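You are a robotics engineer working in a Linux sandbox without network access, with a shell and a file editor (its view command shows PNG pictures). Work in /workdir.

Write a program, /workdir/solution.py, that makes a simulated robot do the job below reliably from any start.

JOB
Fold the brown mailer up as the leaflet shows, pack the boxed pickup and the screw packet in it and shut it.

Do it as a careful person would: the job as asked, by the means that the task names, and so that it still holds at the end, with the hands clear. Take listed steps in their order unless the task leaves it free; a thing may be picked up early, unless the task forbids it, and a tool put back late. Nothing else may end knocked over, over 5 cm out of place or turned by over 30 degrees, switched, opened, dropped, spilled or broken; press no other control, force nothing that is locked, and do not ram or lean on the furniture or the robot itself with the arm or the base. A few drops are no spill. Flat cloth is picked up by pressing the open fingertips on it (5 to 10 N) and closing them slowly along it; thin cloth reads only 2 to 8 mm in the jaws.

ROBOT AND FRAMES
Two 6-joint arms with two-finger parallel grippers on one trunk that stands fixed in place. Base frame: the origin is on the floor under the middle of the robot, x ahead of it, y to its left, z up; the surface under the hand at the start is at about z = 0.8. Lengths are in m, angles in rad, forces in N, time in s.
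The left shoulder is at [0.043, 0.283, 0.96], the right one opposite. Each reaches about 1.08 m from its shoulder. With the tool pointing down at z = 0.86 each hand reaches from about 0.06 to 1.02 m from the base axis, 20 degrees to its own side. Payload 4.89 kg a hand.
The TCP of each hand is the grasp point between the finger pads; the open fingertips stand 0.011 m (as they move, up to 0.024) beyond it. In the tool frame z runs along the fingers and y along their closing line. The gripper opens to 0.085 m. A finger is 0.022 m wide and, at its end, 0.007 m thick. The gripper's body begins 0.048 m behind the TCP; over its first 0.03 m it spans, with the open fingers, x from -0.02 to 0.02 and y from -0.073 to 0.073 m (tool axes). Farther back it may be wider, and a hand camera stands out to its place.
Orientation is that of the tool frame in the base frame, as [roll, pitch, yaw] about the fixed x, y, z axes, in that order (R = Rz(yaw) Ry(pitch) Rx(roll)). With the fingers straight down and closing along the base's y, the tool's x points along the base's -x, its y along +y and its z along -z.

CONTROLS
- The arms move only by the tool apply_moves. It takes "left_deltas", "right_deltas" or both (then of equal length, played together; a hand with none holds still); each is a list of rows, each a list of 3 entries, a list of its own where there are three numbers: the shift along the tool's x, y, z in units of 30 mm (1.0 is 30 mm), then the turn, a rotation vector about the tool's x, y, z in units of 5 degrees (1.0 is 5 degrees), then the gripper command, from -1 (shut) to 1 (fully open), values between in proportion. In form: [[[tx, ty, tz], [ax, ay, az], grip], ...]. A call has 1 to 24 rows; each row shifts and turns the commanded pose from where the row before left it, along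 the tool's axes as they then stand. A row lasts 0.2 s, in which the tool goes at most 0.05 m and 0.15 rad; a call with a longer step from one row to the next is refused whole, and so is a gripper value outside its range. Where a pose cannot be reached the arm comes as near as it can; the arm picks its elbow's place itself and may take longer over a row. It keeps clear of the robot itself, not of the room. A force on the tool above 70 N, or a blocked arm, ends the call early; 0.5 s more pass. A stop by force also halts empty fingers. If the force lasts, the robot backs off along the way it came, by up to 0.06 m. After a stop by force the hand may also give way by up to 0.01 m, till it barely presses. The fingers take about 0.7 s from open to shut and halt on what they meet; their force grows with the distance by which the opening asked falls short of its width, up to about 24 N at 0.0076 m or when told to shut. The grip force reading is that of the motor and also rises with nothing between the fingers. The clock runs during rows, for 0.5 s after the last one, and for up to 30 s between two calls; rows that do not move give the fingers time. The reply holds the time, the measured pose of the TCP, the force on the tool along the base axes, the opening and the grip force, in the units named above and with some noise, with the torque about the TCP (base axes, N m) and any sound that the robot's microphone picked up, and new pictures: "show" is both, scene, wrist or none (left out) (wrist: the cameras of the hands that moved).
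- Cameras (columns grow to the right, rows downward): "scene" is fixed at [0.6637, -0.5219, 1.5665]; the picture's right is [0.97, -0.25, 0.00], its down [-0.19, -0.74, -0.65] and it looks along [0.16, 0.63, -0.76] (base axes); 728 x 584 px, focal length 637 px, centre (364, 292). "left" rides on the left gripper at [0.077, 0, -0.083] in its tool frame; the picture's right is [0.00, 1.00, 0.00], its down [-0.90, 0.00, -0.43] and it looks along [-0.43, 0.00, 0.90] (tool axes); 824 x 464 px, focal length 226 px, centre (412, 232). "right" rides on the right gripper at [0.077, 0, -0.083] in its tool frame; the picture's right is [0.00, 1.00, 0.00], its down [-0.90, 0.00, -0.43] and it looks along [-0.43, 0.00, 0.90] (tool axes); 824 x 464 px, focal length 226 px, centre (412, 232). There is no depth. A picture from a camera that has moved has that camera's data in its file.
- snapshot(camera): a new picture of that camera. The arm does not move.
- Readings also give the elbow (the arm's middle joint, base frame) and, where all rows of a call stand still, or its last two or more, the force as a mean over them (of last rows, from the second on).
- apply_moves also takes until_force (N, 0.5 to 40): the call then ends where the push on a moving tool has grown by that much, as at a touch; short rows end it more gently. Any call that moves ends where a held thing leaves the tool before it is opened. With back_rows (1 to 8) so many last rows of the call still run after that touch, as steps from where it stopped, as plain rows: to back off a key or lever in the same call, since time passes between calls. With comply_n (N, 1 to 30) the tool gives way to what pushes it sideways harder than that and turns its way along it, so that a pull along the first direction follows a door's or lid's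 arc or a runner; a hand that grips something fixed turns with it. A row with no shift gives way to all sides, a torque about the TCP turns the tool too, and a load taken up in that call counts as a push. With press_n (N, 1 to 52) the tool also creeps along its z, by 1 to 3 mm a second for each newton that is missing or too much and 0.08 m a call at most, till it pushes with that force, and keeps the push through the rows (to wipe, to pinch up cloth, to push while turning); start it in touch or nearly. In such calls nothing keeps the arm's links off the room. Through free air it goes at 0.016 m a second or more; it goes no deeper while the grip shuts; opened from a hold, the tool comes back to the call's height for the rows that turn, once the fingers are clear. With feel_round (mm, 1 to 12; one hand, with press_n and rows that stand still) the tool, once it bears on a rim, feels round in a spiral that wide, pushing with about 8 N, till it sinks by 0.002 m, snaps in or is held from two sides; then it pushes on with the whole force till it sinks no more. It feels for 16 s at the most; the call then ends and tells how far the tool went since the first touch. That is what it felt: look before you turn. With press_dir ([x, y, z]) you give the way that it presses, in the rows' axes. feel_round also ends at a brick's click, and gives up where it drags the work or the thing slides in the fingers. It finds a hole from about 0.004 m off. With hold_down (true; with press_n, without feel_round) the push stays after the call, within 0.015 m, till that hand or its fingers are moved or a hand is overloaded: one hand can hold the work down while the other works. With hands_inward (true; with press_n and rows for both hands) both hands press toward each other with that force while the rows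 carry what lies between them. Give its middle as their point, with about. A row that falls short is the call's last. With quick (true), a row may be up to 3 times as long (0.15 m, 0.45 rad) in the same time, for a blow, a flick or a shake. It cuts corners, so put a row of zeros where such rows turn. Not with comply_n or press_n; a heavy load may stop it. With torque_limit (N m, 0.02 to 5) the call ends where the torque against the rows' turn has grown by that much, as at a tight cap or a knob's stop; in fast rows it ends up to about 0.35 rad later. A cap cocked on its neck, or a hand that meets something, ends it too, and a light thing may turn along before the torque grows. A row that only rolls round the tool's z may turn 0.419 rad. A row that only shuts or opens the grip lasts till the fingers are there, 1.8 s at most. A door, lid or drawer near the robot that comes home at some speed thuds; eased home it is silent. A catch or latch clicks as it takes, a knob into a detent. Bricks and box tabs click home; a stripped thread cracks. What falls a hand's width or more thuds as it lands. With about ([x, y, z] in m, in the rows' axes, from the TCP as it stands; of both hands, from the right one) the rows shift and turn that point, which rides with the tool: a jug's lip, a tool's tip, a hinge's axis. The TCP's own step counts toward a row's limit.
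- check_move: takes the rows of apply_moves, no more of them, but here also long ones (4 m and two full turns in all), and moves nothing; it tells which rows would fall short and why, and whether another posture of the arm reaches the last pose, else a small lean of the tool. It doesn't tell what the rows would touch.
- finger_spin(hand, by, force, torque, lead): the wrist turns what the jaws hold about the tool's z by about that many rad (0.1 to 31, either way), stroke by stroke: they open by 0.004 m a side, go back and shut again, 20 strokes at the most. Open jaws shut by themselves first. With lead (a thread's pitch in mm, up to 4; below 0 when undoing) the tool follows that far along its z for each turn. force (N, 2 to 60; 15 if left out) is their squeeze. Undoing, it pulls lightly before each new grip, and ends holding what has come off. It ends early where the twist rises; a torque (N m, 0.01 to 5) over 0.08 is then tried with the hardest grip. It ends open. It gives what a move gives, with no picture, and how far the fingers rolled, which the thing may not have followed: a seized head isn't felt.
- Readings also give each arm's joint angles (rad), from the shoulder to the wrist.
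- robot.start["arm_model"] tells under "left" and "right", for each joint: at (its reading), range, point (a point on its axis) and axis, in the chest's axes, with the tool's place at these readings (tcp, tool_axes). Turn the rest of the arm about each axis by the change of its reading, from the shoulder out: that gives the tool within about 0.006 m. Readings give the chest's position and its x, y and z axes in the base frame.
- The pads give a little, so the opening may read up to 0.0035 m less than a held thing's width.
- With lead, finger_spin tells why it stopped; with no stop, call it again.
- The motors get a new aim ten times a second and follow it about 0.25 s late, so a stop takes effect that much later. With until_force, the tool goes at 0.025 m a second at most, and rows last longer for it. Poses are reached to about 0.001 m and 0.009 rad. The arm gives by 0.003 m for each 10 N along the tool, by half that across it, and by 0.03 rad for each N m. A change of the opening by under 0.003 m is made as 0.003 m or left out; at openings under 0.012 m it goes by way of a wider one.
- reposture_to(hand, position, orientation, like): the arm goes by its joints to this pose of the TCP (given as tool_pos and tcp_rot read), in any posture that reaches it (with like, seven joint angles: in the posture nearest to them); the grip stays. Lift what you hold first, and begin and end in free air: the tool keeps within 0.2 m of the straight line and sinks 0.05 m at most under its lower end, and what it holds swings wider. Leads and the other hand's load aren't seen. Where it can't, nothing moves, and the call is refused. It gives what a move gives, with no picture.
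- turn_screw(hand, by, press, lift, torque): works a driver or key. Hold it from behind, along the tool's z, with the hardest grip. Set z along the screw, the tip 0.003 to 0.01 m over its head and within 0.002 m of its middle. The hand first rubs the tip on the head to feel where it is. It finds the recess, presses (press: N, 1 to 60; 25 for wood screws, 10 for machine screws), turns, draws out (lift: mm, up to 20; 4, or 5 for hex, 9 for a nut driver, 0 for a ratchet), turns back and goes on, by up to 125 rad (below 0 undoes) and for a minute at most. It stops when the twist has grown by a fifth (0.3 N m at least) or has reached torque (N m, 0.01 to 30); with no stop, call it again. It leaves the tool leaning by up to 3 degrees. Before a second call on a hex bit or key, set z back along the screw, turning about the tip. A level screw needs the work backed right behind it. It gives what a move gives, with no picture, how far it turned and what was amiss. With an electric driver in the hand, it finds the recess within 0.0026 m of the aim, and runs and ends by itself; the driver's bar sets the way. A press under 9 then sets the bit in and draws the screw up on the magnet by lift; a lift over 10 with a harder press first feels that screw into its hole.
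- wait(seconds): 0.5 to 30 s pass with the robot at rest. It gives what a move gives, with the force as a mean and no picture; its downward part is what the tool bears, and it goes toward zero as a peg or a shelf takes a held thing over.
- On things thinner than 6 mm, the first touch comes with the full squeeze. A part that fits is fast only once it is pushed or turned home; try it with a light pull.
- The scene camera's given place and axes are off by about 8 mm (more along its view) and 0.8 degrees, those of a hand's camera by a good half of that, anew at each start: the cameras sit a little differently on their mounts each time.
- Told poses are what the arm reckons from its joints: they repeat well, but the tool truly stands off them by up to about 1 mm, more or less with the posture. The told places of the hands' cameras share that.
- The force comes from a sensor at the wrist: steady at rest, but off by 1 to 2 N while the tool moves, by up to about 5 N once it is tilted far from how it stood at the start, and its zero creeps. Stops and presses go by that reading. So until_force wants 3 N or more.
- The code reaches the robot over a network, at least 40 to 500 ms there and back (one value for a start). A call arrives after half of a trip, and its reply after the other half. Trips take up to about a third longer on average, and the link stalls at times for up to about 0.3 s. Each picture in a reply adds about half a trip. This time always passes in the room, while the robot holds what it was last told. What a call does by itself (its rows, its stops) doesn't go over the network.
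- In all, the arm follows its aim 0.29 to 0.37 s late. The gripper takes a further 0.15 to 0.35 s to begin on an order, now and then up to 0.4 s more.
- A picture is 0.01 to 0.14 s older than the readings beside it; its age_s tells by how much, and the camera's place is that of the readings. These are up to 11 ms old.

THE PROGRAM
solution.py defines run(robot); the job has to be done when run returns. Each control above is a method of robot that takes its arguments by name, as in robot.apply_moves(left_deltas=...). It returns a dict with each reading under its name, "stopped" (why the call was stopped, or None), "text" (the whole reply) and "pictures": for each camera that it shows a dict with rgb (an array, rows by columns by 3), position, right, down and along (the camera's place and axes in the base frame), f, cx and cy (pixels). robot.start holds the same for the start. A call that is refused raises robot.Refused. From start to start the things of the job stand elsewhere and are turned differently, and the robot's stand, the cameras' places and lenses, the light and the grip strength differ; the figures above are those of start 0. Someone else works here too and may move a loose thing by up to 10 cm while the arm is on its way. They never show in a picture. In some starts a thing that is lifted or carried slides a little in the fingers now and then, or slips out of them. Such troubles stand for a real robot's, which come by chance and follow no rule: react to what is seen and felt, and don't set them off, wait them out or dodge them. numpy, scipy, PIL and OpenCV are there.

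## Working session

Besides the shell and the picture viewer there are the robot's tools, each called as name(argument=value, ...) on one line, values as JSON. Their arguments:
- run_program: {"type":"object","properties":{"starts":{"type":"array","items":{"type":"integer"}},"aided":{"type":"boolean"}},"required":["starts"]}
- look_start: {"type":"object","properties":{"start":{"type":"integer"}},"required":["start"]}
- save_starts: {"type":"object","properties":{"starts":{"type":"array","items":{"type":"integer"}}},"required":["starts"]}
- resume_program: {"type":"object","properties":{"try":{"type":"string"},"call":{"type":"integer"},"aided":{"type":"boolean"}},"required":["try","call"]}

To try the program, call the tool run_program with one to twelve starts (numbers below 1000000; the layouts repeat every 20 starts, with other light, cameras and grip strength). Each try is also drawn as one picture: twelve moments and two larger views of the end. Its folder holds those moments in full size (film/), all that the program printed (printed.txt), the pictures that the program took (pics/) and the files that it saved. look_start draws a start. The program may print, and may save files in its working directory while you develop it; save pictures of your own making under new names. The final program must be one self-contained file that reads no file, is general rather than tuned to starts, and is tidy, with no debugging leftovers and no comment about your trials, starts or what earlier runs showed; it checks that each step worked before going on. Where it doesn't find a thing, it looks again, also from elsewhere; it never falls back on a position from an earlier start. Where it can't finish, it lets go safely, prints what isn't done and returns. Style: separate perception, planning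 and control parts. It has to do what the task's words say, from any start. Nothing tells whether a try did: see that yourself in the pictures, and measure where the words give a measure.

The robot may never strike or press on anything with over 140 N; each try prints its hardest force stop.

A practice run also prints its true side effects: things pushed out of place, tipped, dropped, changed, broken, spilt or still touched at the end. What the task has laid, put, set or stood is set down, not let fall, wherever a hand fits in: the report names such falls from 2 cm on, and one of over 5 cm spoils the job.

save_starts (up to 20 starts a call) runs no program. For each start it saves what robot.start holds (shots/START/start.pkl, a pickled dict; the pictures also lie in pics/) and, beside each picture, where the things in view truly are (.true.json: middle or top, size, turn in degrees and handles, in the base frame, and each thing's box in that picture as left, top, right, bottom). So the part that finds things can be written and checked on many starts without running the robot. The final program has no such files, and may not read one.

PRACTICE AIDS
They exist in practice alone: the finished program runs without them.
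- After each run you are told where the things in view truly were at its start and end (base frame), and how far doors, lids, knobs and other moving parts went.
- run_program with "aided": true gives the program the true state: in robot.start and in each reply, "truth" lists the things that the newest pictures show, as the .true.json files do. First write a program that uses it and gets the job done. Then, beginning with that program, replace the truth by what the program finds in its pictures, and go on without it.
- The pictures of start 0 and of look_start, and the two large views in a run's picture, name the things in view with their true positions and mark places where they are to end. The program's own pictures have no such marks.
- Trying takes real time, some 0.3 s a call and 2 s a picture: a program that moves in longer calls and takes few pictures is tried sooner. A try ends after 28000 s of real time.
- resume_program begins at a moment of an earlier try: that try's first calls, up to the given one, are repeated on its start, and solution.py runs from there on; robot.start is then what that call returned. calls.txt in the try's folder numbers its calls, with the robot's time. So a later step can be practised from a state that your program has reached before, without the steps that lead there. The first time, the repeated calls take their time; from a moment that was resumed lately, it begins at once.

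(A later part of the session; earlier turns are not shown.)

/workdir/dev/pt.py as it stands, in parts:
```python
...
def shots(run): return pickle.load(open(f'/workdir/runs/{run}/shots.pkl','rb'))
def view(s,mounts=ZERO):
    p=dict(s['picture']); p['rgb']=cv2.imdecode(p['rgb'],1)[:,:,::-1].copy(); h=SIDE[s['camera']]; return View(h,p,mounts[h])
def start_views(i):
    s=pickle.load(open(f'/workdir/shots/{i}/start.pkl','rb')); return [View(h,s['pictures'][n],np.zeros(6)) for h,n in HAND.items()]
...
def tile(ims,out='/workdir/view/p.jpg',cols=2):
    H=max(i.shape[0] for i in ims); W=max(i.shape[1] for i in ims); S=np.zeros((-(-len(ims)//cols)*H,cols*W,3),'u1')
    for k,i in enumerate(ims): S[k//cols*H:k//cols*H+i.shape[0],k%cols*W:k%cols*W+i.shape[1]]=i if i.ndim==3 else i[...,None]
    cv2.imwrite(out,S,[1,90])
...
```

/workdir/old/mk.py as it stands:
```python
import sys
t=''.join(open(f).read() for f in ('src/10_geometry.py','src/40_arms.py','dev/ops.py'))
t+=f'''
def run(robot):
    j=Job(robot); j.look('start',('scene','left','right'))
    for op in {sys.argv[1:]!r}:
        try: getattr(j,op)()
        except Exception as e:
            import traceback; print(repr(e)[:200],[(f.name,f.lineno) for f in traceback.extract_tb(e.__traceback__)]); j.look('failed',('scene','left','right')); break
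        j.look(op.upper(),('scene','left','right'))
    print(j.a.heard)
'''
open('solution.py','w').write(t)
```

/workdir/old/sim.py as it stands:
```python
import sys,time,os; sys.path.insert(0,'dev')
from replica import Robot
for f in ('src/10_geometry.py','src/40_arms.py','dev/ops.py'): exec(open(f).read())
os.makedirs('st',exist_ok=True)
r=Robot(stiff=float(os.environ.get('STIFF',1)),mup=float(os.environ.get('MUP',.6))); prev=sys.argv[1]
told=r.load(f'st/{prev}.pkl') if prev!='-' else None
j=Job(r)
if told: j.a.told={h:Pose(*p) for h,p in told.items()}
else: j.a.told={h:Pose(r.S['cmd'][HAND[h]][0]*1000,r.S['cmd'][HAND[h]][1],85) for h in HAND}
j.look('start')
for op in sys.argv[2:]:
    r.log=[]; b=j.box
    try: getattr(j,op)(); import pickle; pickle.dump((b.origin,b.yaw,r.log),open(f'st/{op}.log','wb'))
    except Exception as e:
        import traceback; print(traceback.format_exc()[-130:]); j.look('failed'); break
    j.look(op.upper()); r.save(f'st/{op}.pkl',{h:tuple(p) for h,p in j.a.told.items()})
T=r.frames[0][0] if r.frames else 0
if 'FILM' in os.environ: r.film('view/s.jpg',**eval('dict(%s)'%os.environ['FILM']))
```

```bash
cd /workdir && cat src/40_arms.py src/50_job.py
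```

```text
# ---------------------------------------------------------------------------
# Control
# ---------------------------------------------------------------------------

Pace = namedtuple("Pace", "mm degrees")
FAST, STEADY, BRISK, SLOW, CREEP = Pace(36, 8), Pace(14, 5), Pace(10, 5), Pace(6, 4), Pace(2.5, 2)
ROWS_PER_CALL = 24
TOUCH, LOST = "as much as was asked", "left the tool"


class Trouble(Exception):
    """A step did not go as planned."""


class Arms:
    """Turns lists of poses into rows and keeps track of what each hand was last told."""

    def __init__(self, robot):
        self.robot = robot
        self.reading = robot.start
        self.told = {side: self.measured(side) for side in HAND}
        self.heard = []
        self.carrying = False

    def measured(self, side):
        name = HAND[side]
        return Pose(1000 * np.array(self.reading[name + "_tool_pos"], float),
                    Rotation.from_euler("xyz", self.reading[name + "_tcp_rot"]).as_matrix(),
                    float(np.clip(1000 * self.reading[name + "_width"], 0, FULLY_OPEN)))

    def fingertips(self, side):
        pose = self.measured(side)
        return pose.position + pose.axes[:, 2] * tip_reach(pose.opening)

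    def force(self, side):
        return np.array(self.reading[HAND[side] + "_force"], float)

    def move(self, side, path, pace=FAST, feel=None):
        return self.move_both({side: path}, pace, feel)

    def move_both(self, paths, pace=FAST, feel=None):
        """Follow the paths. With `feel` (N), stop at such a touch and return True."""
        steps = self._subdivide({s: p if isinstance(p, list) else [p] for s, p in paths.items()}, pace)
        count = len(next(iter(steps.values()))) - 1
        options = {"until_force": feel} if feel else {}
        for first in range(0, count, ROWS_PER_CALL):
            part = {side: poses[first:first + ROWS_PER_CALL + 1] for side, poses in steps.items()}
            rows = {HAND[side] + "_deltas": [self._row(a, b) for a, b in zip(poses, poses[1:])]
                    for side, poses in part.items()}
            self.reading = self.robot.apply_moves(**rows, **options)
            self.heard += [line for line in self.reading["text"].splitlines() if "click" in line]
            short = re.search(".*out of reach.*", self.reading["text"])
            stop = self.reading["stopped"] or (short and short.group())
            if not stop:
                self.told.update({side: poses[-1] for side, poses in part.items()})
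                continue
            idle = {side: [self.told[side]] for side in HAND if side not in steps}
            done = first + self._note_stop(part, stop)
            if feel and TOUCH in stop:
                return True
            if LOST not in stop or self.carrying:
                raise Trouble(stop)
            # Card that slides out from between the fingers is no reason to halt a fold.
            rest = {side: poses[min(done + 1, count):] for side, poses in steps.items()}
            return self.move_both({**idle, **rest}, pace, feel)
        return False

    def rest(self, seconds):
        self.reading = self.robot.wait(seconds=seconds)

    def grip(self, side, opening):
        self.move(side, [self.told[side]._replace(opening=opening)] * 3)

    def shift(self, side, by, pace=FAST, feel=None):
        pose = self.told[side]
        return self.move(side, pose._replace(position=pose.position + by), pace, feel)

    def back_out(self, side, distance, pace=STEADY):
        self.shift(side, -distance * self.told[side].axes[:, 2], pace)

    def _subdivide(self, paths, pace):
        steps = {side: [self.told[side]] for side in paths}
        for index in range(max(map(len, paths.values()))):
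            legs = {}
            for side, path in paths.items():
                a, b = steps[side][-1], path[min(index, len(path) - 1)]
                legs[side] = a, b, Rotation.from_matrix(a.axes.T @ b.axes).as_rotvec(degrees=True)
            count = int(np.ceil(max(max(np.linalg.norm(b.position - a.position) / pace.mm,
                                        np.linalg.norm(spin) / pace.degrees, 1)
                                    for a, b, spin in legs.values())))
            for side, (a, b, spin) in legs.items():
                steps[side] += [Pose(a.position + (b.position - a.position) * share,
                                     a.axes @ turn(spin, share),
                                     a.opening + (b.opening - a.opening) * share)
                                for share in np.arange(1, count + 1) / count]
        return steps

    @staticmethod
    def _row(a, b):
        shift = a.axes.T @ (b.position - a.position) / 30
        spin = Rotation.from_matrix(a.axes.T @ b.axes).as_rotvec(degrees=True) / 5
        return [shift.tolist(), spin.tolist(), float(np.clip(2 * b.opening / FULLY_OPEN - 1, -1, 1))]

    def _note_stop(self, part, stop):
        """Take up the pose from which the next call will start; return the row that stopped."""
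        row = re.search(r"row (\d+)", stop)
        if self.reading["stopped"] and TOUCH not in stop:
            self.told = {side: self.measured(side)._replace(opening=self.told[side].opening) for side in HAND}
        for side, poses in part.items():
            index = min(int(row.group(1)), len(poses) - 1) if row else len(poses) - 1
            a, b, now = poses[index - 1], poses[index], self.measured(side)
            line = b.position - a.position
            if TOUCH in stop and line @ line > 1e-6 and np.allclose(a.axes, b.axes):
                along = (now.position - a.position) @ line / (line @ line)
                self.told[side] = b._replace(position=a.position + line * along)
            else:
                self.told[side] = now._replace(opening=b.opening)
        return index
class Job:
    """The steps of the leaflet. Each is done from a fresh look and checked by the next."""

    def __init__(self, robot):
        self.arms, self.eyes = Arms(robot), Eyes(robot)
        self.shoulders = {side: 1000 * np.array(robot.start["arm_model"][name]["point"][1], float)
                          for side, name in HAND.items()}
        self.bench = self.mailer = None

    def frame(self, side=RIGHT):
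        return self.mailer.frame.seen_from(side)

    def fold(self, name):
        return self.mailer.folds[name]

    def expect(self, folds=(), frame=None):
        self.mailer = Mailer(frame or self.mailer.frame, {**self.mailer.folds, **dict(folds)})

    def travel(self, goals):
        """Up, across above everything that is being folded, and down to the goals."""
        if not goals:
            return
        ceiling = (self.bench.origin[2] if self.bench else BENCH_HEIGHT) + 245
        self.arms.move_both({side: [raised(pose, max(0, ceiling - pose.position[2]))
                                    for pose in (self.arms.told[side], goal)] + [goal]
                             for side, goal in goals.items()})

    def park(self, *sides):
        goals = {side: lookout(self.frame(side)) for side in sides}
        self.travel({side: goal for side, goal in goals.items()
                     if np.linalg.norm(goal.position - self.arms.told[side].position) > 25})

    def look(self):
        self.park(LEFT, RIGHT)
        self.mailer = self.eyes.mailer(self.mailer)

    def survey(self):
        views = []
        for y, z, lean in ((430, 290, (10, 10, -90)), (600, 280, (10, -20, -90))):
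            self.travel({side: Frame((0, 0, BENCH_HEIGHT), -90, side).pose((190, y, z), attitude(*lean))
                         for side in HAND})
            views += self.eyes.views()
        self.bench, self.mailer = self.eyes.bench(views), self.eyes.blank(views)

    def calibrate(self):
        hub, views = self.frame().moved(*HUB).origin, []
        for point, lean in (((90, 0, 130), (25, 0, 0)), ((190, 0, 110), (25, 0, -170)), ((130, 40, 170), (15, 0, -90))):
            self.travel({side: Frame(hub, -90, side).pose(point, attitude(*lean)) for side in HAND})
            views += self.eyes.views()
        self.mailer = self.eyes.calibrate(views, self.mailer)

    def slide(self, start, end):
        arms = self.arms
        paths = {side: slide_path(start, end, side) for side in HAND}
        arms.move_both({side: raised(path[0], 40) for side, path in paths.items()})
        free = {side: arms.force(side)[2] for side in HAND}
        height = {side: -1.0 for side in HAND}
        for _ in range(8):
            arms.move_both({side: [raised(paths[side][0], height[side])] * 3 for side in HAND}, STEADY)
            missing = {side: 10 - (arms.force(side)[2] - free[side]) for side in HAND}
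            if max(map(abs, missing.values())) < 2:
                break
            height = {side: height[side] - missing[side] / 3 for side in HAND}
        self.note("pressed", height, missing)
        arms.move_both({side: [raised(pose, height[side]) for pose in paths[side][1:]] for side in HAND}, STEADY)
        self.note("slid")
        arms.move_both({side: raised(arms.told[side], 30) for side in HAND}, STEADY)
        self.expect(frame=Frame(end.origin, self.frame().yaw + end.yaw - start.yaw).moved(-HUB[0], -HUB[1]))

    def look_at_blank(self):
        hub = self.frame().moved(*HUB).origin
        over = [np.clip(hub[0], 400, 680), hub[1], hub[2]]
        self.arms.move_both({side: lookout(Frame(over, -90, side)) for side in HAND})
        self.mailer = self.eyes.mailer(self.mailer)

    def bring_to_edge(self):
        for stroke in range(12):
            self.look_at_blank()
            if stroke == 1:
                self.calibrate()
            slide = next_slide(self.frame(), self.bench)
            if slide is None:
                return
            self.slide(*slide)
        raise Trouble("the blank does not slide to the edge")

    def hold_down(self, side, x, y, lean=(28, 0, 0), push=11):
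        pose = holding_pose(self.frame(side), x, y, lean)
        self.arms.move(side, [raised(pose, 130), raised(pose, 80)])
        self.arms.move(side, raised(pose, 5), STEADY)
        self.arms.move(side, raised(pose, -push), CREEP)

    def lift_off(self, side):
        self.arms.shift(side, 100 * Z, STEADY)

    def pinch(self, side, pose, far=50, farther=120):
        self.arms.move(side, [drawn_back(pose, farther), drawn_back(pose, far)])
        self.arms.move(side, pose, STEADY)
        self.arms.grip(side, 0)
        self.note("pinched")

    def pinch_front(self, side):
        self.pinch(side, drawn_back(front_pinch(self.frame(side), self.fold("front wall"), 30), 1))

    def unpinch(self, side, far=90):
        self.arms.grip(side, 25)
        self.arms.back_out(side, far)

    def push(self, side, path, back_to, pace=SLOW, dwell=0):
        """Fold along the path, then let the panel spring back against the finger."""
        self.arms.move(side, path[0], STEADY)
        self.arms.move(side, path, pace)
        if dwell:
            self.arms.rest(dwell)
        self.note("pushed")
        self.arms.move(side, path[back_to:][::-1], STEADY)

    def carry(self, place):
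        front = self.fold("front wall")
        self.pinch_front(LEFT)
        self.arms.move(LEFT, front_pinch(self.frame(LEFT), front, lift=2), SLOW)
        self.expect(frame=place)
        self.arms.move(LEFT, [front_pinch(self.frame(LEFT), front, lift=lift) for lift in (2, 0)], STEADY)
        self.unpinch(LEFT)

    def hook_front(self):
        path = hook_front_path(self.frame())
        self.hold_down(LEFT, 15, 3, (28, 6, 0))
        self.arms.move(RIGHT, [raised(path[0], 120), raised(path[0], 35)])
        if self.arms.move(RIGHT, path[0], SLOW, feel=6):
            raise Trouble("no room beside the bench's edge")
        self.arms.move(RIGHT, path[1:], SLOW)
        self.lift_off(LEFT)
        self.expect({"front wall": 50})

    def crease_front(self):
        path = crease_front_path(self.frame())
        self.hold_down(LEFT, 15, 32, (28, 14, 0), 10)
        self.arms.move(RIGHT, [raised(path[0], 110), raised(path[0], 45)])
        self.push(RIGHT, path, 0, dwell=12)
        self.lift_off(LEFT)
        self.expect({"front wall": 88, "left front ear": -18, "right front ear": -18})

    def lift_back(self):
        arms, front = self.arms, self.fold("front wall")
        self.pinch_front(LEFT)
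        arms.move(LEFT, front_pinch(self.frame(LEFT), front, lift=2), SLOW)
        arms.move(LEFT, [front_pinch(self.frame(LEFT), front - 42 * share, lift=2 + 8 * share)
                         for share in (1 / 3, 2 / 3, 1)], SLOW)
        self.note("tilted")
        under, up = lift_back_paths(self.frame())
        arms.move(RIGHT, [raised(under[0], 130), raised(under[0], 30)])
        arms.move(RIGHT, under, STEADY)
        arms.move(LEFT, [front_pinch(self.frame(LEFT), front - 25, lift=5),
                         front_pinch(self.frame(LEFT), front - 8)], SLOW)
        self.unpinch(LEFT, 50)
        self.hold_down(LEFT, 35, -24, (0, -12, -90))
        self.push(RIGHT, up, 4, BRISK)
        arms.shift(RIGHT, self.frame().axes @ (60, 20, 0))
        arms.move(RIGHT, lookout(self.frame()))
        self.lift_off(LEFT)
        self.expect({"back wall": 45})

    def crease_back(self):
        path = crease_back_path(self.frame(), self.fold("back wall"))
        self.hold_down(LEFT, 165, 0)
        self.arms.move(RIGHT, [self.frame().pose((60, 150, 260), attitude(12, 0, -90)), raised(path[0], 60)])
        self.push(RIGHT, path, 4, BRISK, dwell=14)
        self.arms.back_out(RIGHT, 70)
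        self.lift_off(LEFT)
        self.expect({"back wall": 86, "left back ear": -9, "right back ear": -9})

    def fold_ears(self, side):
        self.hold_down(-side, 40, -6, (22, -1, 0))
        for end, name in END.items():
            path = ear_path(self.frame(side), end, self.fold(name + " wall"))
            self.arms.move(side, [raised(drawn_back(path[0], 60), 60), drawn_back(path[0], 60)])
            self.push(side, path, 12)
            self.arms.back_out(side, 80)
            self.expect({f"{HAND[side]} {name} ear": 86})
        self.lift_off(-side)

    def lift_side(self, side, sag):
        arms, other, front = self.arms, self.frame(-side), self.fold("front wall")
        under, up = lift_side_paths(self.frame(side))
        self.pinch_front(-side)
        arms.move(-side, [front_pinch(other, front - sag / 2, 0, 15, 4), front_pinch(other, front - sag, 0, 30 + sag / 3, 8)], SLOW)
        self.note("lifted")
        arms.move(side, under[:2])
        arms.move(side, under[2:], STEADY)
        self.note("under")
        arms.move(-side, [front_pinch(other, front), front_pinch(other, 89 + sag / 2, lift=-2)], SLOW)
        self.note("down")
        self.push(side, up, 3)
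        arms.back_out(side, 60)
        self.unpinch(-side, 70)
        self.expect({HAND[side] + " outer wall": 42})

    def roll_side(self, side):
        arms, frame = self.arms, self.frame(side)
        over, down = roll_side_paths(frame)
        self.pinch_front(-side)
        arms.move(-side, front_pinch(self.frame(-side), 90, lift=-2), SLOW)
        upright = stand_back_path(frame, 50, min(self.fold("back wall"), 82), 100)
        self.travel({side: raised(upright[0], 25)})
        self.push(side, upright, 1, STEADY)
        self.note("squared")
        self.park(side)
        arms.move(side, [raised(over[0], 70)] * 2)
        arms.move(side, over[0], STEADY)
        arms.move(side, over, SLOW)
        self.note("level")
        arms.heard.clear()
        arms.move(side, down, CREEP)
        self.note("low")
        for opening in (9.8, 10.6, 9.0, 10.2, 8.0):
            arms.move(side, [astride(frame, 76, 15, 16)] + [astride(frame, 80, 19, opening)] * 3, SLOW)
            self.note("near")
            arms.move(side, [astride(frame, 80, 4, opening)] * 4, Pace(1.5, 1))
            self.note("locked", arms.heard)
            if arms.heard:
                break
        arms.move(side, [astride(frame, 72, 9, 25)] * 3)
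        arms.back_out(side, 80)
        top = frame.pose((80, -20, 62), attitude(0, -6, 0))
        arms.move(side, [raised(top, 25)] * 4)
        arms.move(side, raised(top, -6), CREEP)
        self.note("seated", arms.heard)
        arms.move(side, raised(top, 25), STEADY)
        self.unpinch(-side)
        hand = HAND[side]
        self.expect({hand + " outer wall": 89.5, hand + " wall top": 81, hand + " inner wall": 98.5,
                     "front wall": 88.5, "back wall": 88.5})

    def bend_lid_back(self):
        path = bend_lid_path(self.frame(LEFT))
        self.pinch_front(RIGHT)
        self.arms.move(LEFT, [raised(self.arms.told[LEFT], 60), raised(path[0], 70)])
        self.push(LEFT, path, 4, BRISK)
        self.unpinch(RIGHT)
        self.expect({"lid": -30})

    def pack(self, item, floor):
        arms, side = self.arms, item.hand
        place = self.eyes.item(item)
        grasp, way = item_grasp(item, place, self.frame(), self.shoulders[side])
        wide = grasp._replace(opening=min(FULLY_OPEN, grasp.opening + 26))
        home = (self.shoulders[side] - place.origin) * (1, 1, 0)
        arms.move(side, wide._replace(position=wide.position + 130 * Z + 40 * home / np.linalg.norm(home)))
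        self.eyes.item(item, side)
        arms.move(side, raised(wide, 40))
        self.eyes.item(item, side)
        arms.move(side, wide, STEADY)
        arms.grip(side, way[0].opening)
        self.note("gripped")
        arms.carrying = True
        arms.shift(side, 40 * Z, STEADY)
        arms.move(side, way[:-1], Pace(20, 6))
        self.eyes.item(item, side)
        arms.move(side, raised(way[-1], 36), STEADY)
        arms.move(side, raised(way[-1], floor - 4), CREEP, feel=3.5)
        arms.carrying = False
        arms.shift(side, 1.5 * Z)
        arms.grip(side, grasp.opening + 4)
        arms.shift(side, 60 * Z, STEADY)

    def fold_wing(self, side):
        path = wing_path(self.frame(side), self.fold("lid"))
        self.arms.move(side, [drawn_back(path[0], 60), drawn_back(path[0], 30)])
        self.push(side, path, 11)
        self.arms.back_out(side, 50)
        self.expect({HAND[side] + " lid wing": 86})

    def fold_lid_flaps(self):
        arms, lid = self.arms, self.fold("lid")
        self.pinch(LEFT, lid_pinch(self.frame(LEFT), lid), 85, 115)
        self.fold_wing(RIGHT)
        path = tuck_path(self.frame(), lid)
        self.travel({RIGHT: raised(path[0], 55)})
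        self.push(RIGHT, path + path[-1:] * 8, 9)
        arms.shift(RIGHT, 40 * Z, STEADY)
        self.pinch(RIGHT, tuck_pinch(self.frame(), lid, 66), 45, 75)
        self.unpinch(LEFT)
        arms.shift(RIGHT, -2 * Z)
        self.fold_wing(LEFT)
        arms.shift(RIGHT, 2 * Z)
        self.unpinch(RIGHT, 55)
        self.expect({"tuck flap": 66})

    def shut_lid(self):
        catch, swing, press = shut_paths(self.frame(), self.fold("lid"))
        self.travel({RIGHT: raised(catch[0], 40)})
        self.arms.move(RIGHT, catch + swing, SLOW)
        self.note("swung")
        self.arms.move(RIGHT, press, CREEP)
        self.note("pressed")
        self.arms.shift(RIGHT, 40 * Z, SLOW)
        self.expect({"lid": 89, "tuck flap": 90, "left lid wing": 89, "right lid wing": 89})

    def steps(self):
        return [("survey", self.survey), ("edge", self.bring_to_edge), ("hook", self.hook_front),
                ("front", self.crease_front), ("carry1", lambda: self.carry(work_place(self.bench, 450, 190))),
                ("back1", self.lift_back), ("back2", self.crease_back),
                ("carry2", lambda: self.carry(work_place(self.bench, 525, 290))),
                ("earsR", lambda: self.fold_ears(RIGHT)), ("earsL", lambda: self.fold_ears(LEFT)),
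                ("liftR", lambda: self.lift_side(RIGHT, 18)), ("sideR", lambda: self.roll_side(RIGHT)),
                ("liftL", lambda: self.lift_side(LEFT, 0)), ("sideL", lambda: self.roll_side(LEFT)),
                ("bend", self.bend_lid_back), ("pack1", lambda: self.pack(PICKUP, 3)),
                ("pack2", lambda: self.pack(SCREWS, 21)), ("flaps", self.fold_lid_flaps), ("shut", self.shut_lid)]
```

```bash
cd /workdir && cat dev/aid.py dev/mk.py dev/pt.py dev/lay.py
```

```text
import pickle,time
class Spy:
    def __init__(s,r): s.r=r; s.start=r.start; s.Refused=r.Refused; s.n=0; s.listed={}; s.shots=[]; s.tag=''; s.T={t['name']:t for t in r.start.get('truth',[])}; s.real='chest position' in r.start; s.fmax=0
    def __getattr__(s,k):
        f=getattr(s.r,k)
        def g(**kw):
            o=f(**kw); s.n+=1
            if k=='apply_moves':
                s.fmax=max(s.fmax,*[np.linalg.norm(o[h+'_force']) for h in HAND.values()])
                for l in o['text'].splitlines():
                    if not re.match(r'(left|right)(_| joints)|time_s|chest|truth',l) and l.strip() and 'as much as was asked' not in l: print('   >',s.n,s.tag,l[:110])
            if k=='snapshot':
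                s.new={t['name']:t for t in o.get('truth',[])}; s.T.update(s.new)
                if s.real:
                    p=dict(o['pictures'][kw['camera']]); p['rgb']=cv2.imencode('.png',p['rgb'][:,:,::-1],[16,1])[1]
                    s.shots.append(dict(n=s.n,tag=s.tag,camera=kw['camera'],picture=p,truth=s.new,poses={h:tuple(s.job.arms.measured(h)) for h in HAND},guess=s.job.mailer and (s.job.mailer.frame.origin,s.job.mailer.frame.yaw,dict(s.job.mailer.folds))))
            return o
        return g
def short(n): return ''.join(w[0] for w in n.split())
def true_mailer(T,guess):
    m=T.get('brown mailer'); f=Frame([m['centre'][0]*1000,m['centre'][1]*1000,800],m['yaw']) if m else guess.frame
    return Mailer(f,{n:T.get('brown mailer '+n,{'now':guess.folds[n] if guess else 0})['now'] for n in FLAT})
class TruthEyes:
    def __init__(s,robot): s.r=robot
    def views(s,sides=HAND):
        s.new={}
        for h in sides: s.r.snapshot(camera=HAND[h]); s.new.update(s.r.new)
        return []
    def mailer(s,guess): s.views(); s.r.listed=s.new; return true_mailer(s.new,guess)
    def calibrate(s,views,guess): return true_mailer(s.new,guess)
    def blank(s,views): return true_mailer(s.r.T,None)
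    def bench(s,views):
        if not s.r.real: return Frame([s.r.r.edge[0]*1e3,s.r.r.edge[1]*1e3,800],s.r.r.edge[2])
        f=s.r.T['felt polishing block']; return Frame([f['centre'][0]*1e3,f['centre'][1]*1e3,800],f['yaw']).moved(y=-347)
    def item(s,item,side=None):
        if side: s.views([side])
        t=s.r.T[item.name]; return Frame([t['centre'][0]*1e3,t['centre'][1]*1e3,800],t['yaw'])
class DevJob(Job):
    verbose=(); shown={}
    def note(s,tag,*more):
        r=s.arms.robot
        if r.tag in s.verbose or 'all' in s.verbose:
            old=r.tag; r.tag='note'; e=TruthEyes(r); s.show('    '+tag,e.mailer(s.mailer),*[HAND[h][0].upper()+str(np.round(s.frame().axes.T@s.arms.force(h)).astype(int))+'w%.0f'%s.arms.measured(h).opening for h in (LEFT,RIGHT)],re.sub(r'np.float64|(?<=\.\d)\d+','',str(more)) if more else '','' if r.real else r.r.contacts()); r.tag=old
    def show(s,tag,m,*more):
        ch={n:a for n,a in m.folds.items() if abs(a-s.shown.get(n,0))>2.5 and 'brown mailer '+n in s.arms.robot.listed}
        d=s.mailer.frame.from_base(m.frame.origin); dy=wrapped(m.frame.yaw-s.mailer.frame.yaw)
        print(tag,'#%d'%s.arms.robot.n,'d(%.0f %.0f %.0f)'%(d[0],d[1],dy) if max(abs(d[0]),abs(d[1]),abs(dy))>2.5 else '',*[f'{short(n)}={a:.0f}' for n,a in ch.items()],*more)
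        s.shown={**s.shown,**ch}
    def state(s): return dict(bench=(s.bench.origin.tolist(),s.bench.yaw),mailer=(s.mailer.frame.origin.tolist(),s.mailer.frame.yaw,{k:float(v) for k,v in s.mailer.folds.items()}),told={h:(p.position.tolist(),p.axes.tolist(),float(p.opening)) for h,p in s.arms.told.items()},n=s.arms.robot.n,T=s.arms.robot.T)
    def restore(s,S):
        s.bench=Frame(*S['bench']); s.mailer=Mailer(Frame(*S['mailer'][:2]),S['mailer'][2]); s.shown=dict(s.mailer.folds); s.arms.robot.n=S['n']; s.arms.robot.T=S['T']
        s.arms.told={h:Pose(np.array(p[0]),np.array(p[1]),p[2]) for h,p in S['told'].items()}
Eyes=TruthEyes
def dev_run(robot,first,last,state=None,verbose=(),after=None):
    r=Spy(robot); j=r.job=DevJob(r); j.verbose=verbose; steps=j.steps(); names=[n for n,_ in steps]; states={}
    if state: j.restore(state)
    for n,f in steps[names.index(first):names.index(last)+1]:
        r.tag=n
        try:
            f()
            if n not in('survey','edge'): j.park(LEFT,RIGHT); r.tag='after '+n; m=j.eyes.mailer(j.mailer)
            else: m=j.mailer
            j.show(n,m); j.mailer=m; states[n]=j.state()
            if after: after(n,j)
        except Exception as e:
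            import traceback; print('FAILED',n,repr(e)[:200],[(f.name,f.lineno) for f in traceback.extract_tb(e.__traceback__)][1:]); j.verbose=('all',); j.note('failed'); break
    if r.real: pickle.dump(r.shots,open('shots.pkl','wb')); pickle.dump(states,open('states.pkl','wb'))
"""mk.py first last [try] [-v a,b]"""
import sys,glob,pickle
a=sys.argv[1:]; v=()
if '-v' in a: i=a.index('-v'); v=tuple(a[i+1].split(',')); a=a[:i]
t=''.join(open(f).read() for f in sorted(glob.glob('src/[1-5]*.py'))+['dev/aid.py']); S=None
if len(a)>2:
    g={}; exec(t,g); names=[n for n,_ in g['Job'].steps(g['Job'].__new__(g['Job']))]; S=pickle.load(open(f'runs/{a[2]}/states.pkl','rb'))[names[names.index(a[0])-1]]; print('resume call',S['n'])
open('solution.py','w').write(t+f'\ndef run(robot):\n    dev_run(robot,{a[0]!r},{a[1]!r},{S!r},{v!r})\n')
"""helpers for offline perception tests: exec(open('dev/pt.py').read())"""
import sys,glob,pickle,time,os,json; sys.path.insert(0,'/workdir/dev')
for f in sorted(glob.glob('/workdir/src/[1-3]*.py')): exec(compile(open(f).read(),f,'exec'))
from lay import layout
np.set_printoptions(precision=1,suppress=True,linewidth=200); cv2.setNumThreads(1)
SIDE={'left':LEFT,'right':RIGHT}; ZERO={h:np.zeros(6) for h in HAND}
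def shots(run): return pickle.load(open(f'/workdir/runs/{run}/shots.pkl','rb'))
def view(s,mounts=ZERO):
    p=dict(s['picture']); p['rgb']=cv2.imdecode(p['rgb'],1)[:,:,::-1].copy(); h=SIDE[s['camera']]; return View(h,p,mounts[h])
def start_views(i):
    s=pickle.load(open(f'/workdir/shots/{i}/start.pkl','rb')); return [View(h,s['pictures'][n],np.zeros(6)) for h,n in HAND.items()]
def tframe(t): return Frame([t['centre'][0]*1e3,t['centre'][1]*1e3,800],t['yaw'])
def truth(ss):
    T={}
    for s in ss: T.update(s['truth'])
    return T
def fine_frame(T):
    """mailer frame refined by the pivots of floor-hinged panels"""
    f=tframe(T['brown mailer']); A=[(0,0)]; B=[T['brown mailer']['centre'][:2]]
    for n,p in PANELS.items():
        t=T.get('brown mailer '+n)
        if t and p.parent=='floor': A.append(p.flat[:2]*p.hinge); B.append(t['pivot'][:2])
    A=np.c_[A,np.zeros(len(A))]; B=np.array(B)*1e3
    return f.moved(*least_squares(lambda q:np.r_[(f.moved(*q).to_base(A)[:,:2]-B).ravel(),q[2]],np.zeros(3)).x)
def guess(s): g=s['guess']; return Mailer(Frame(g[0],g[1]),{k:g[2][k] for k in FLAT})
def err(f,t): return np.r_[t.from_base(f.origin)[:2],wrapped(f.yaw-t.yaw)]
def short(n): return ''.join(w[0] for w in n.split())
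def draw(m,v,k=3,pad=25):
    F=WIREFRAME.folded(m); P,T=WIREFRAME.edges(F,v.position); w=WIREFRAME.showing(F,v.position,P); uv=v.project(P)
    im=cv2.resize((255*(v.rgb[:,:,::-1]/255)**.8).astype('u1'),None,fx=k,fy=k,interpolation=cv2.INTER_CUBIC)
    for p in uv[w>.2]: cv2.circle(im,tuple(np.rint(((p+.5)*k-.5)*16).astype(int)),16,(0,255,0),-1,cv2.LINE_AA,4)
    a=np.maximum(uv.min(0)-pad,0).astype(int)*k; b=(uv.max(0)+pad).astype(int)*k; return im[a[1]:b[1],a[0]:b[0]]
def tile(ims,out='/workdir/view/p.jpg',cols=2):
    H=max(i.shape[0] for i in ims); W=max(i.shape[1] for i in ims); S=np.zeros((-(-len(ims)//cols)*H,cols*W,3),'u1')
    for k,i in enumerate(ims): S[k//cols*H:k//cols*H+i.shape[0],k%cols*W:k%cols*W+i.shape[1]]=i if i.ndim==3 else i[...,None]
    cv2.imwrite(out,S,[1,90])
def calib(S,show=True):
    E=[s for s in S if s['tag']=='edge'][2:10]; V=[view(s) for s in E]; T=fine_frame(truth(E)); m=fit_mailer(search_places(guess(E[0]),V[:2],60,range(-10,11,2),1)[0],V[:2],True)
    M,c=calibrate(m,V)
    if show: print('before',err(m.frame,T),'after',err(c.frame,T),'z %.1f'%c.frame.origin[2],M[LEFT],M[RIGHT],np.array([100*support(c,[v])[1] for v in V]).round())
    return M,c.frame.origin[2]
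import json,numpy as np,pickle
def layout(i):
    T={}
    for c in('scene','left','right'):
        T.update({t['name']:t for t in json.load(open(f'/workdir/shots/{i}/pics/000_{c}.true.json'))['things']})
    return T
if __name__=='__main__':
  names=set()
  for i in range(20):
    T=layout(i); f=T['felt polishing block']; a=np.radians(f['yaw']); ex=np.array([np.cos(a),np.sin(a)]); ey=np.array([-ex[1],ex[0]])
    d=np.array(f['centre'][:2])@ey-.347
    B=lambda n:'(%4.0f %4.0f %4.0f)'%(np.array(T[n]['centre'][:2])@ex*1e3,(np.array(T[n]['centre'][:2])@ey-d)*1e3,(T[n]['yaw']-f['yaw']+180)%360-180) if n in T else '--'
    s=pickle.load(open(f'/workdir/shots/{i}/start.pkl','rb'))
    print(i,'yaw %.0f edge %.0f z %.3f'%(f['yaw']+90,d*1e3,f['foot_top_z'][0]),'M',B('brown mailer'),'P',B('boxed pickup'),'S',B('screw packet'),'felt %.0f'%(np.array(f['centre'][:2])@ex*1e3),T['brown mailer']['size'][0],np.round(s['left_tool_pos'],2),np.round(s['right_tool_pos'],2))
    names|={n for n in T if not n.startswith('brown')}
    if i==13: print({n:B(n) for n in T if not n.startswith('brown') and 'centre' in T[n] and 'yaw' in T[n]})
  print(names)
```

```bash
cd /workdir && ls runs | tail -20; ls runs/045_start1 runs/040_start3; ls shots/0 shots/0/pics; cat dev/sim.py | head -80
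```

```text
028_start13
029_start13
030_start13
031_start13
032_start13
033_start13
034_start13
035_start13
036_start13
037_start13
038_start1
039_start1
040_start1
040_start14
040_start3
041_start1
042_start1
043_start1
044_start1
045_start1
runs/040_start3:
calls.txt
film
film.png
pics
printed.txt
shots.pkl
solution.py
states.pkl

runs/045_start1:
calls.txt
film
film.png
pics
printed.txt
shots.pkl
solution.py
states.pkl
shots/0:
pics
start.pkl

shots/0/pics:
000_left.json
000_left.png
000_left.true.json
000_right.json
000_right.png
000_right.true.json
000_scene.json
000_scene.png
000_scene.true.json
"""sim.py first last [verbose steps]; env EDGE=dist,yaw BLANK=x,y,yaw(bench frame) TAG"""
import sys,time,os,glob; sys.path.insert(0,'dev')
from replica import Robot
import kin
for f in sorted(glob.glob('src/[1-5]*.py'))+['dev/aid.py']: exec(compile(open(f).read(),f,'exec'))
d,yaw=eval(os.environ.get('EDGE','330,0')); B=Frame([0,0,0],yaw-90).moved(y=d); at=lambda x,y,a:(*B.to_base((x,y,0))[:2]/1e3,B.yaw+a); tag=os.environ.get('TAG','')
r=Robot(mailer=at(*eval(os.environ.get('BLANK','0,80,0'))),edge=at(0,0,0),items=(at(-200,500,70),at(230,505,-10)),stiff=float(os.environ.get('STIFF',1)),mup=float(os.environ.get('MUP',.6))); r.edge=at(0,0,0)
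names=[n for n,_ in Job.steps(Job.__new__(Job))]; k=names.index(sys.argv[1]); S=None; Q=dict(kin.Q0)
if k: S,Q=r.load(f'st/{tag}{names[k-1]}.pkl')
r.start['arm_model']=kin.AM
def after(n,j):
    w=(9,); o=(9,); last={}
    for i,(P,_) in list(enumerate(r.log))[::2]:
        for h in Q:
            if h in last and np.allclose(last[h],P[h][0]): continue
            last[h]=P[h][0]; Q[h],e=kin.follow(h,Q[h],*P[h]); c,k=kin.body(h,Q[h]); l,jn=kin.limits(h,Q[h])
            if l<.1: c,k=l/10-.01,('joint',str(jn))
            if e>.003: c,k=-.099,('reach',)
            w=min(w,(c,h[0],i,'-'.join(k)))
        c,k=kin.other(Q['left'],Q['right']); o=min(o,(c,i,k))
    if w[0]<.045: print('      BODY %.0f'%(w[0]*1e3),w[1:],len(r.log))
    if o[0]<.022: print('      HANDS %.0f'%(o[0]*1e3),o[1:],len(r.log))
    odd=[c for c in r.contacts().split('; ') if c and ('pad' not in c and 'follower' not in c or 'bench' in c)]
    if odd: print('      odd:',*odd)
    pickle.dump(r.log,open(f'st/{tag}{n}.log','wb')); r.log=[]; r.save(f'st/{tag}{n}.pkl',(j.state(),dict(Q)))
dev_run(r,sys.argv[1],sys.argv[2],S,tuple(sys.argv[3:]),after)
if 'FILM' in os.environ: r.film('view/s.jpg',**eval('dict(%s)'%os.environ['FILM']))
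```

```bash
cd /workdir && cat > /tmp/a.py <<'E'
exec(open('dev/pt.py').read())
S=shots('040_start14')
V=[view(s) for s in S if s['tag']=='survey']
tile([v.rgb[:,:,::-1] for v in start_views(14)+V])
E
python3 /tmp/a.py; python3 dev/lay.py | cut -c1-200
```

```text
0 yaw 8 edge 353 z 0.800 M ( 119  412  150) P (-149  492  -85) S ( 276  533    6) felt 523 0.176 [0.51 0.23 1.07] [ 0.57 -0.26  1.07]
1 yaw -1 edge 238 z 0.800 M (   1  346   93) P (-225  514   77) S ( 228  505  -16) felt 458 0.176 [0.61 0.18 1.06] [ 0.55 -0.28  1.07]Traceback (most recent call last):
  File "/workdir/dev/lay.py", line 10, in <module>
    T=layout(i); f=T['felt polishing block']; a=np.radians(f['yaw']); ex=np.array([np.cos(a),np.sin(a)]); ey=np.array([-ex[1],ex[0]])
                   ~^^^^^^^^^^^^^^^^^^^^^^^^
KeyError: 'felt polishing block'
```

View /workdir/view/p.jpg

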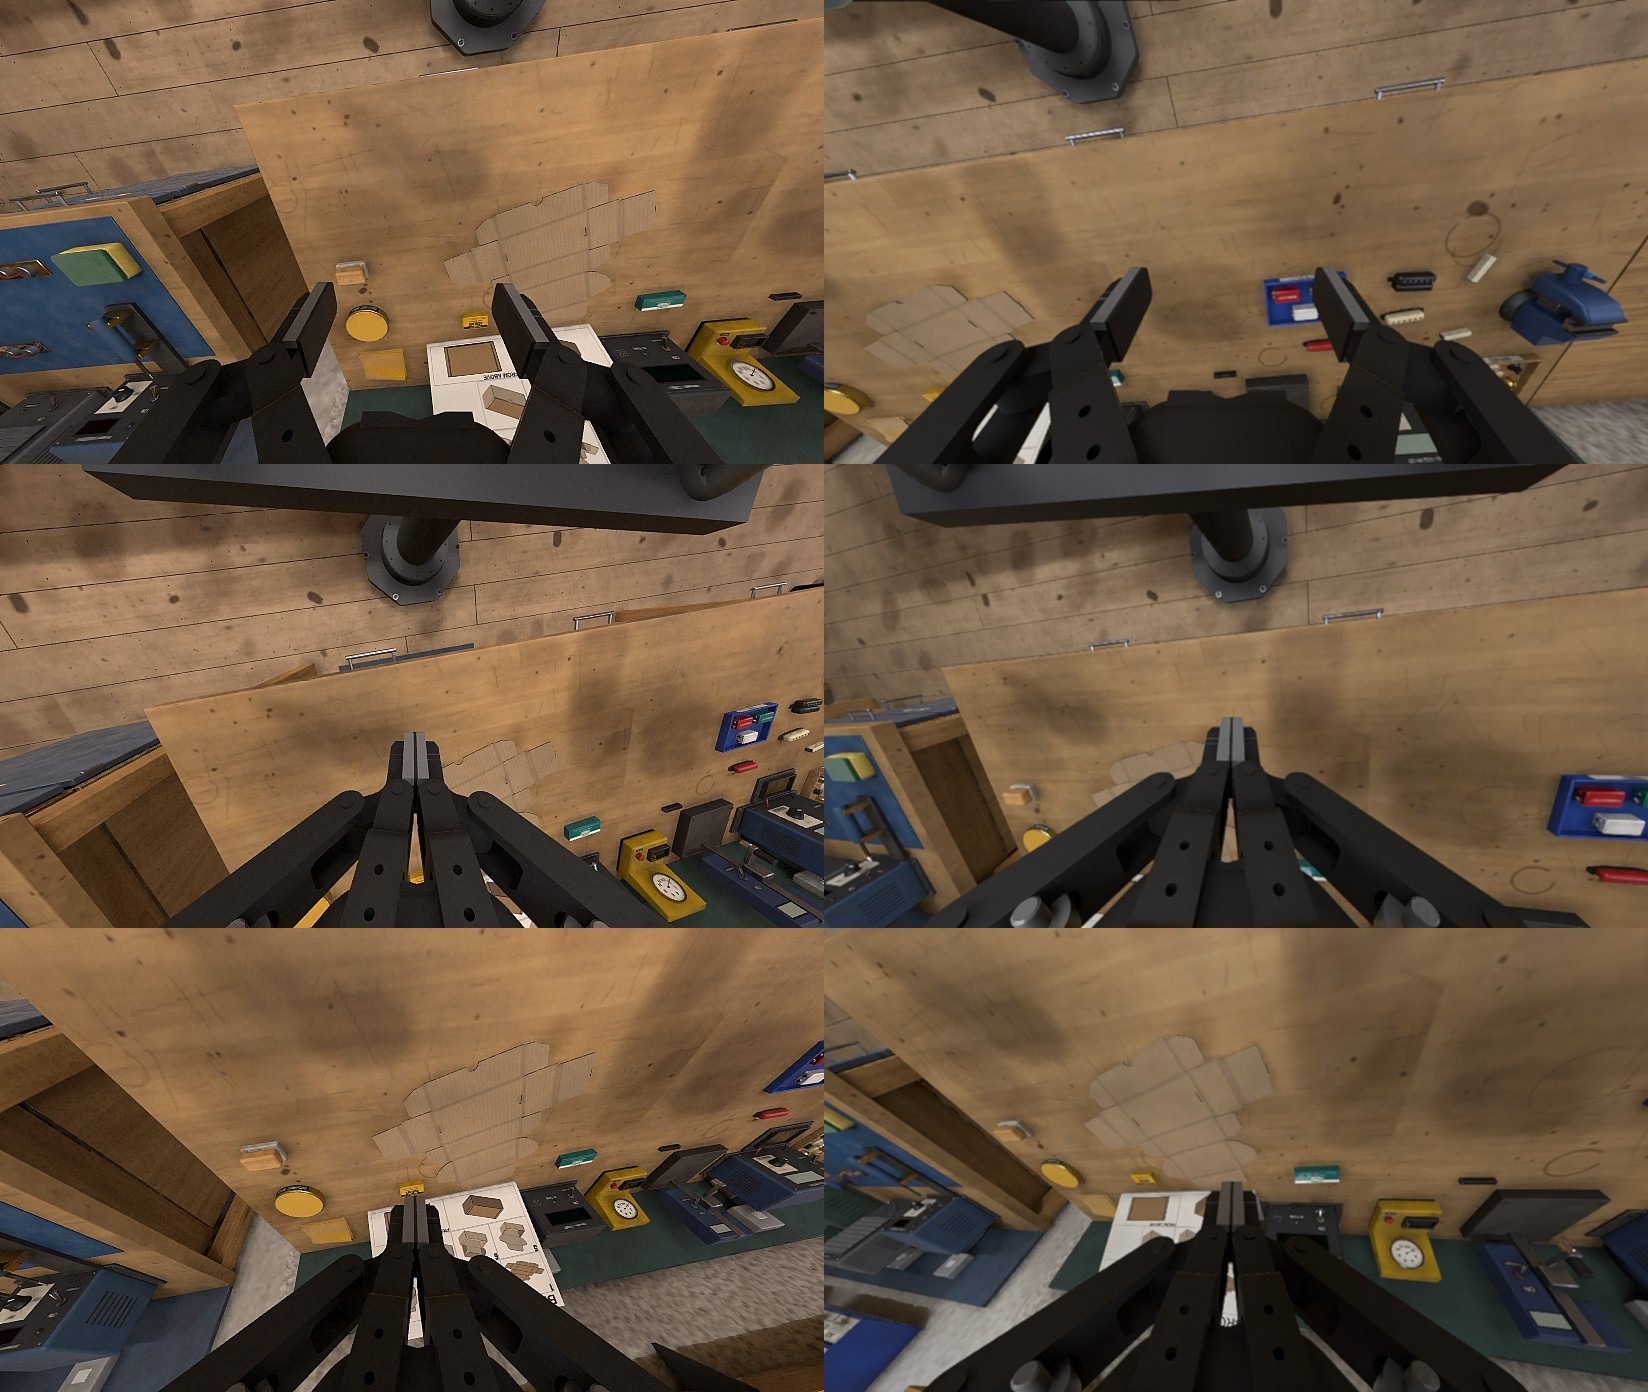

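```bash
cd /workdir && cat > /tmp/a.py <<'E'
exec(open('dev/pt.py').read())
S=shots('040_start3')
print([(s['tag'],s['camera'][0]) for s in S if 'pack' in s['tag']])
V=[view(s) for s in S if 'pack' in s['tag']]
tile([v.rgb[:400,162:662,::-1] for v in V],cols=4)
E
python3 /tmp/a.py
```

```text
[('pack1', 'l'), ('pack1', 'l'), ('pack1', 'l'), ('after pack1', 'r'), ('after pack1', 'l'), ('pack2', 'r'), ('pack2', 'r'), ('pack2', 'r'), ('after pack2', 'r'), ('after pack2', 'l')]
```

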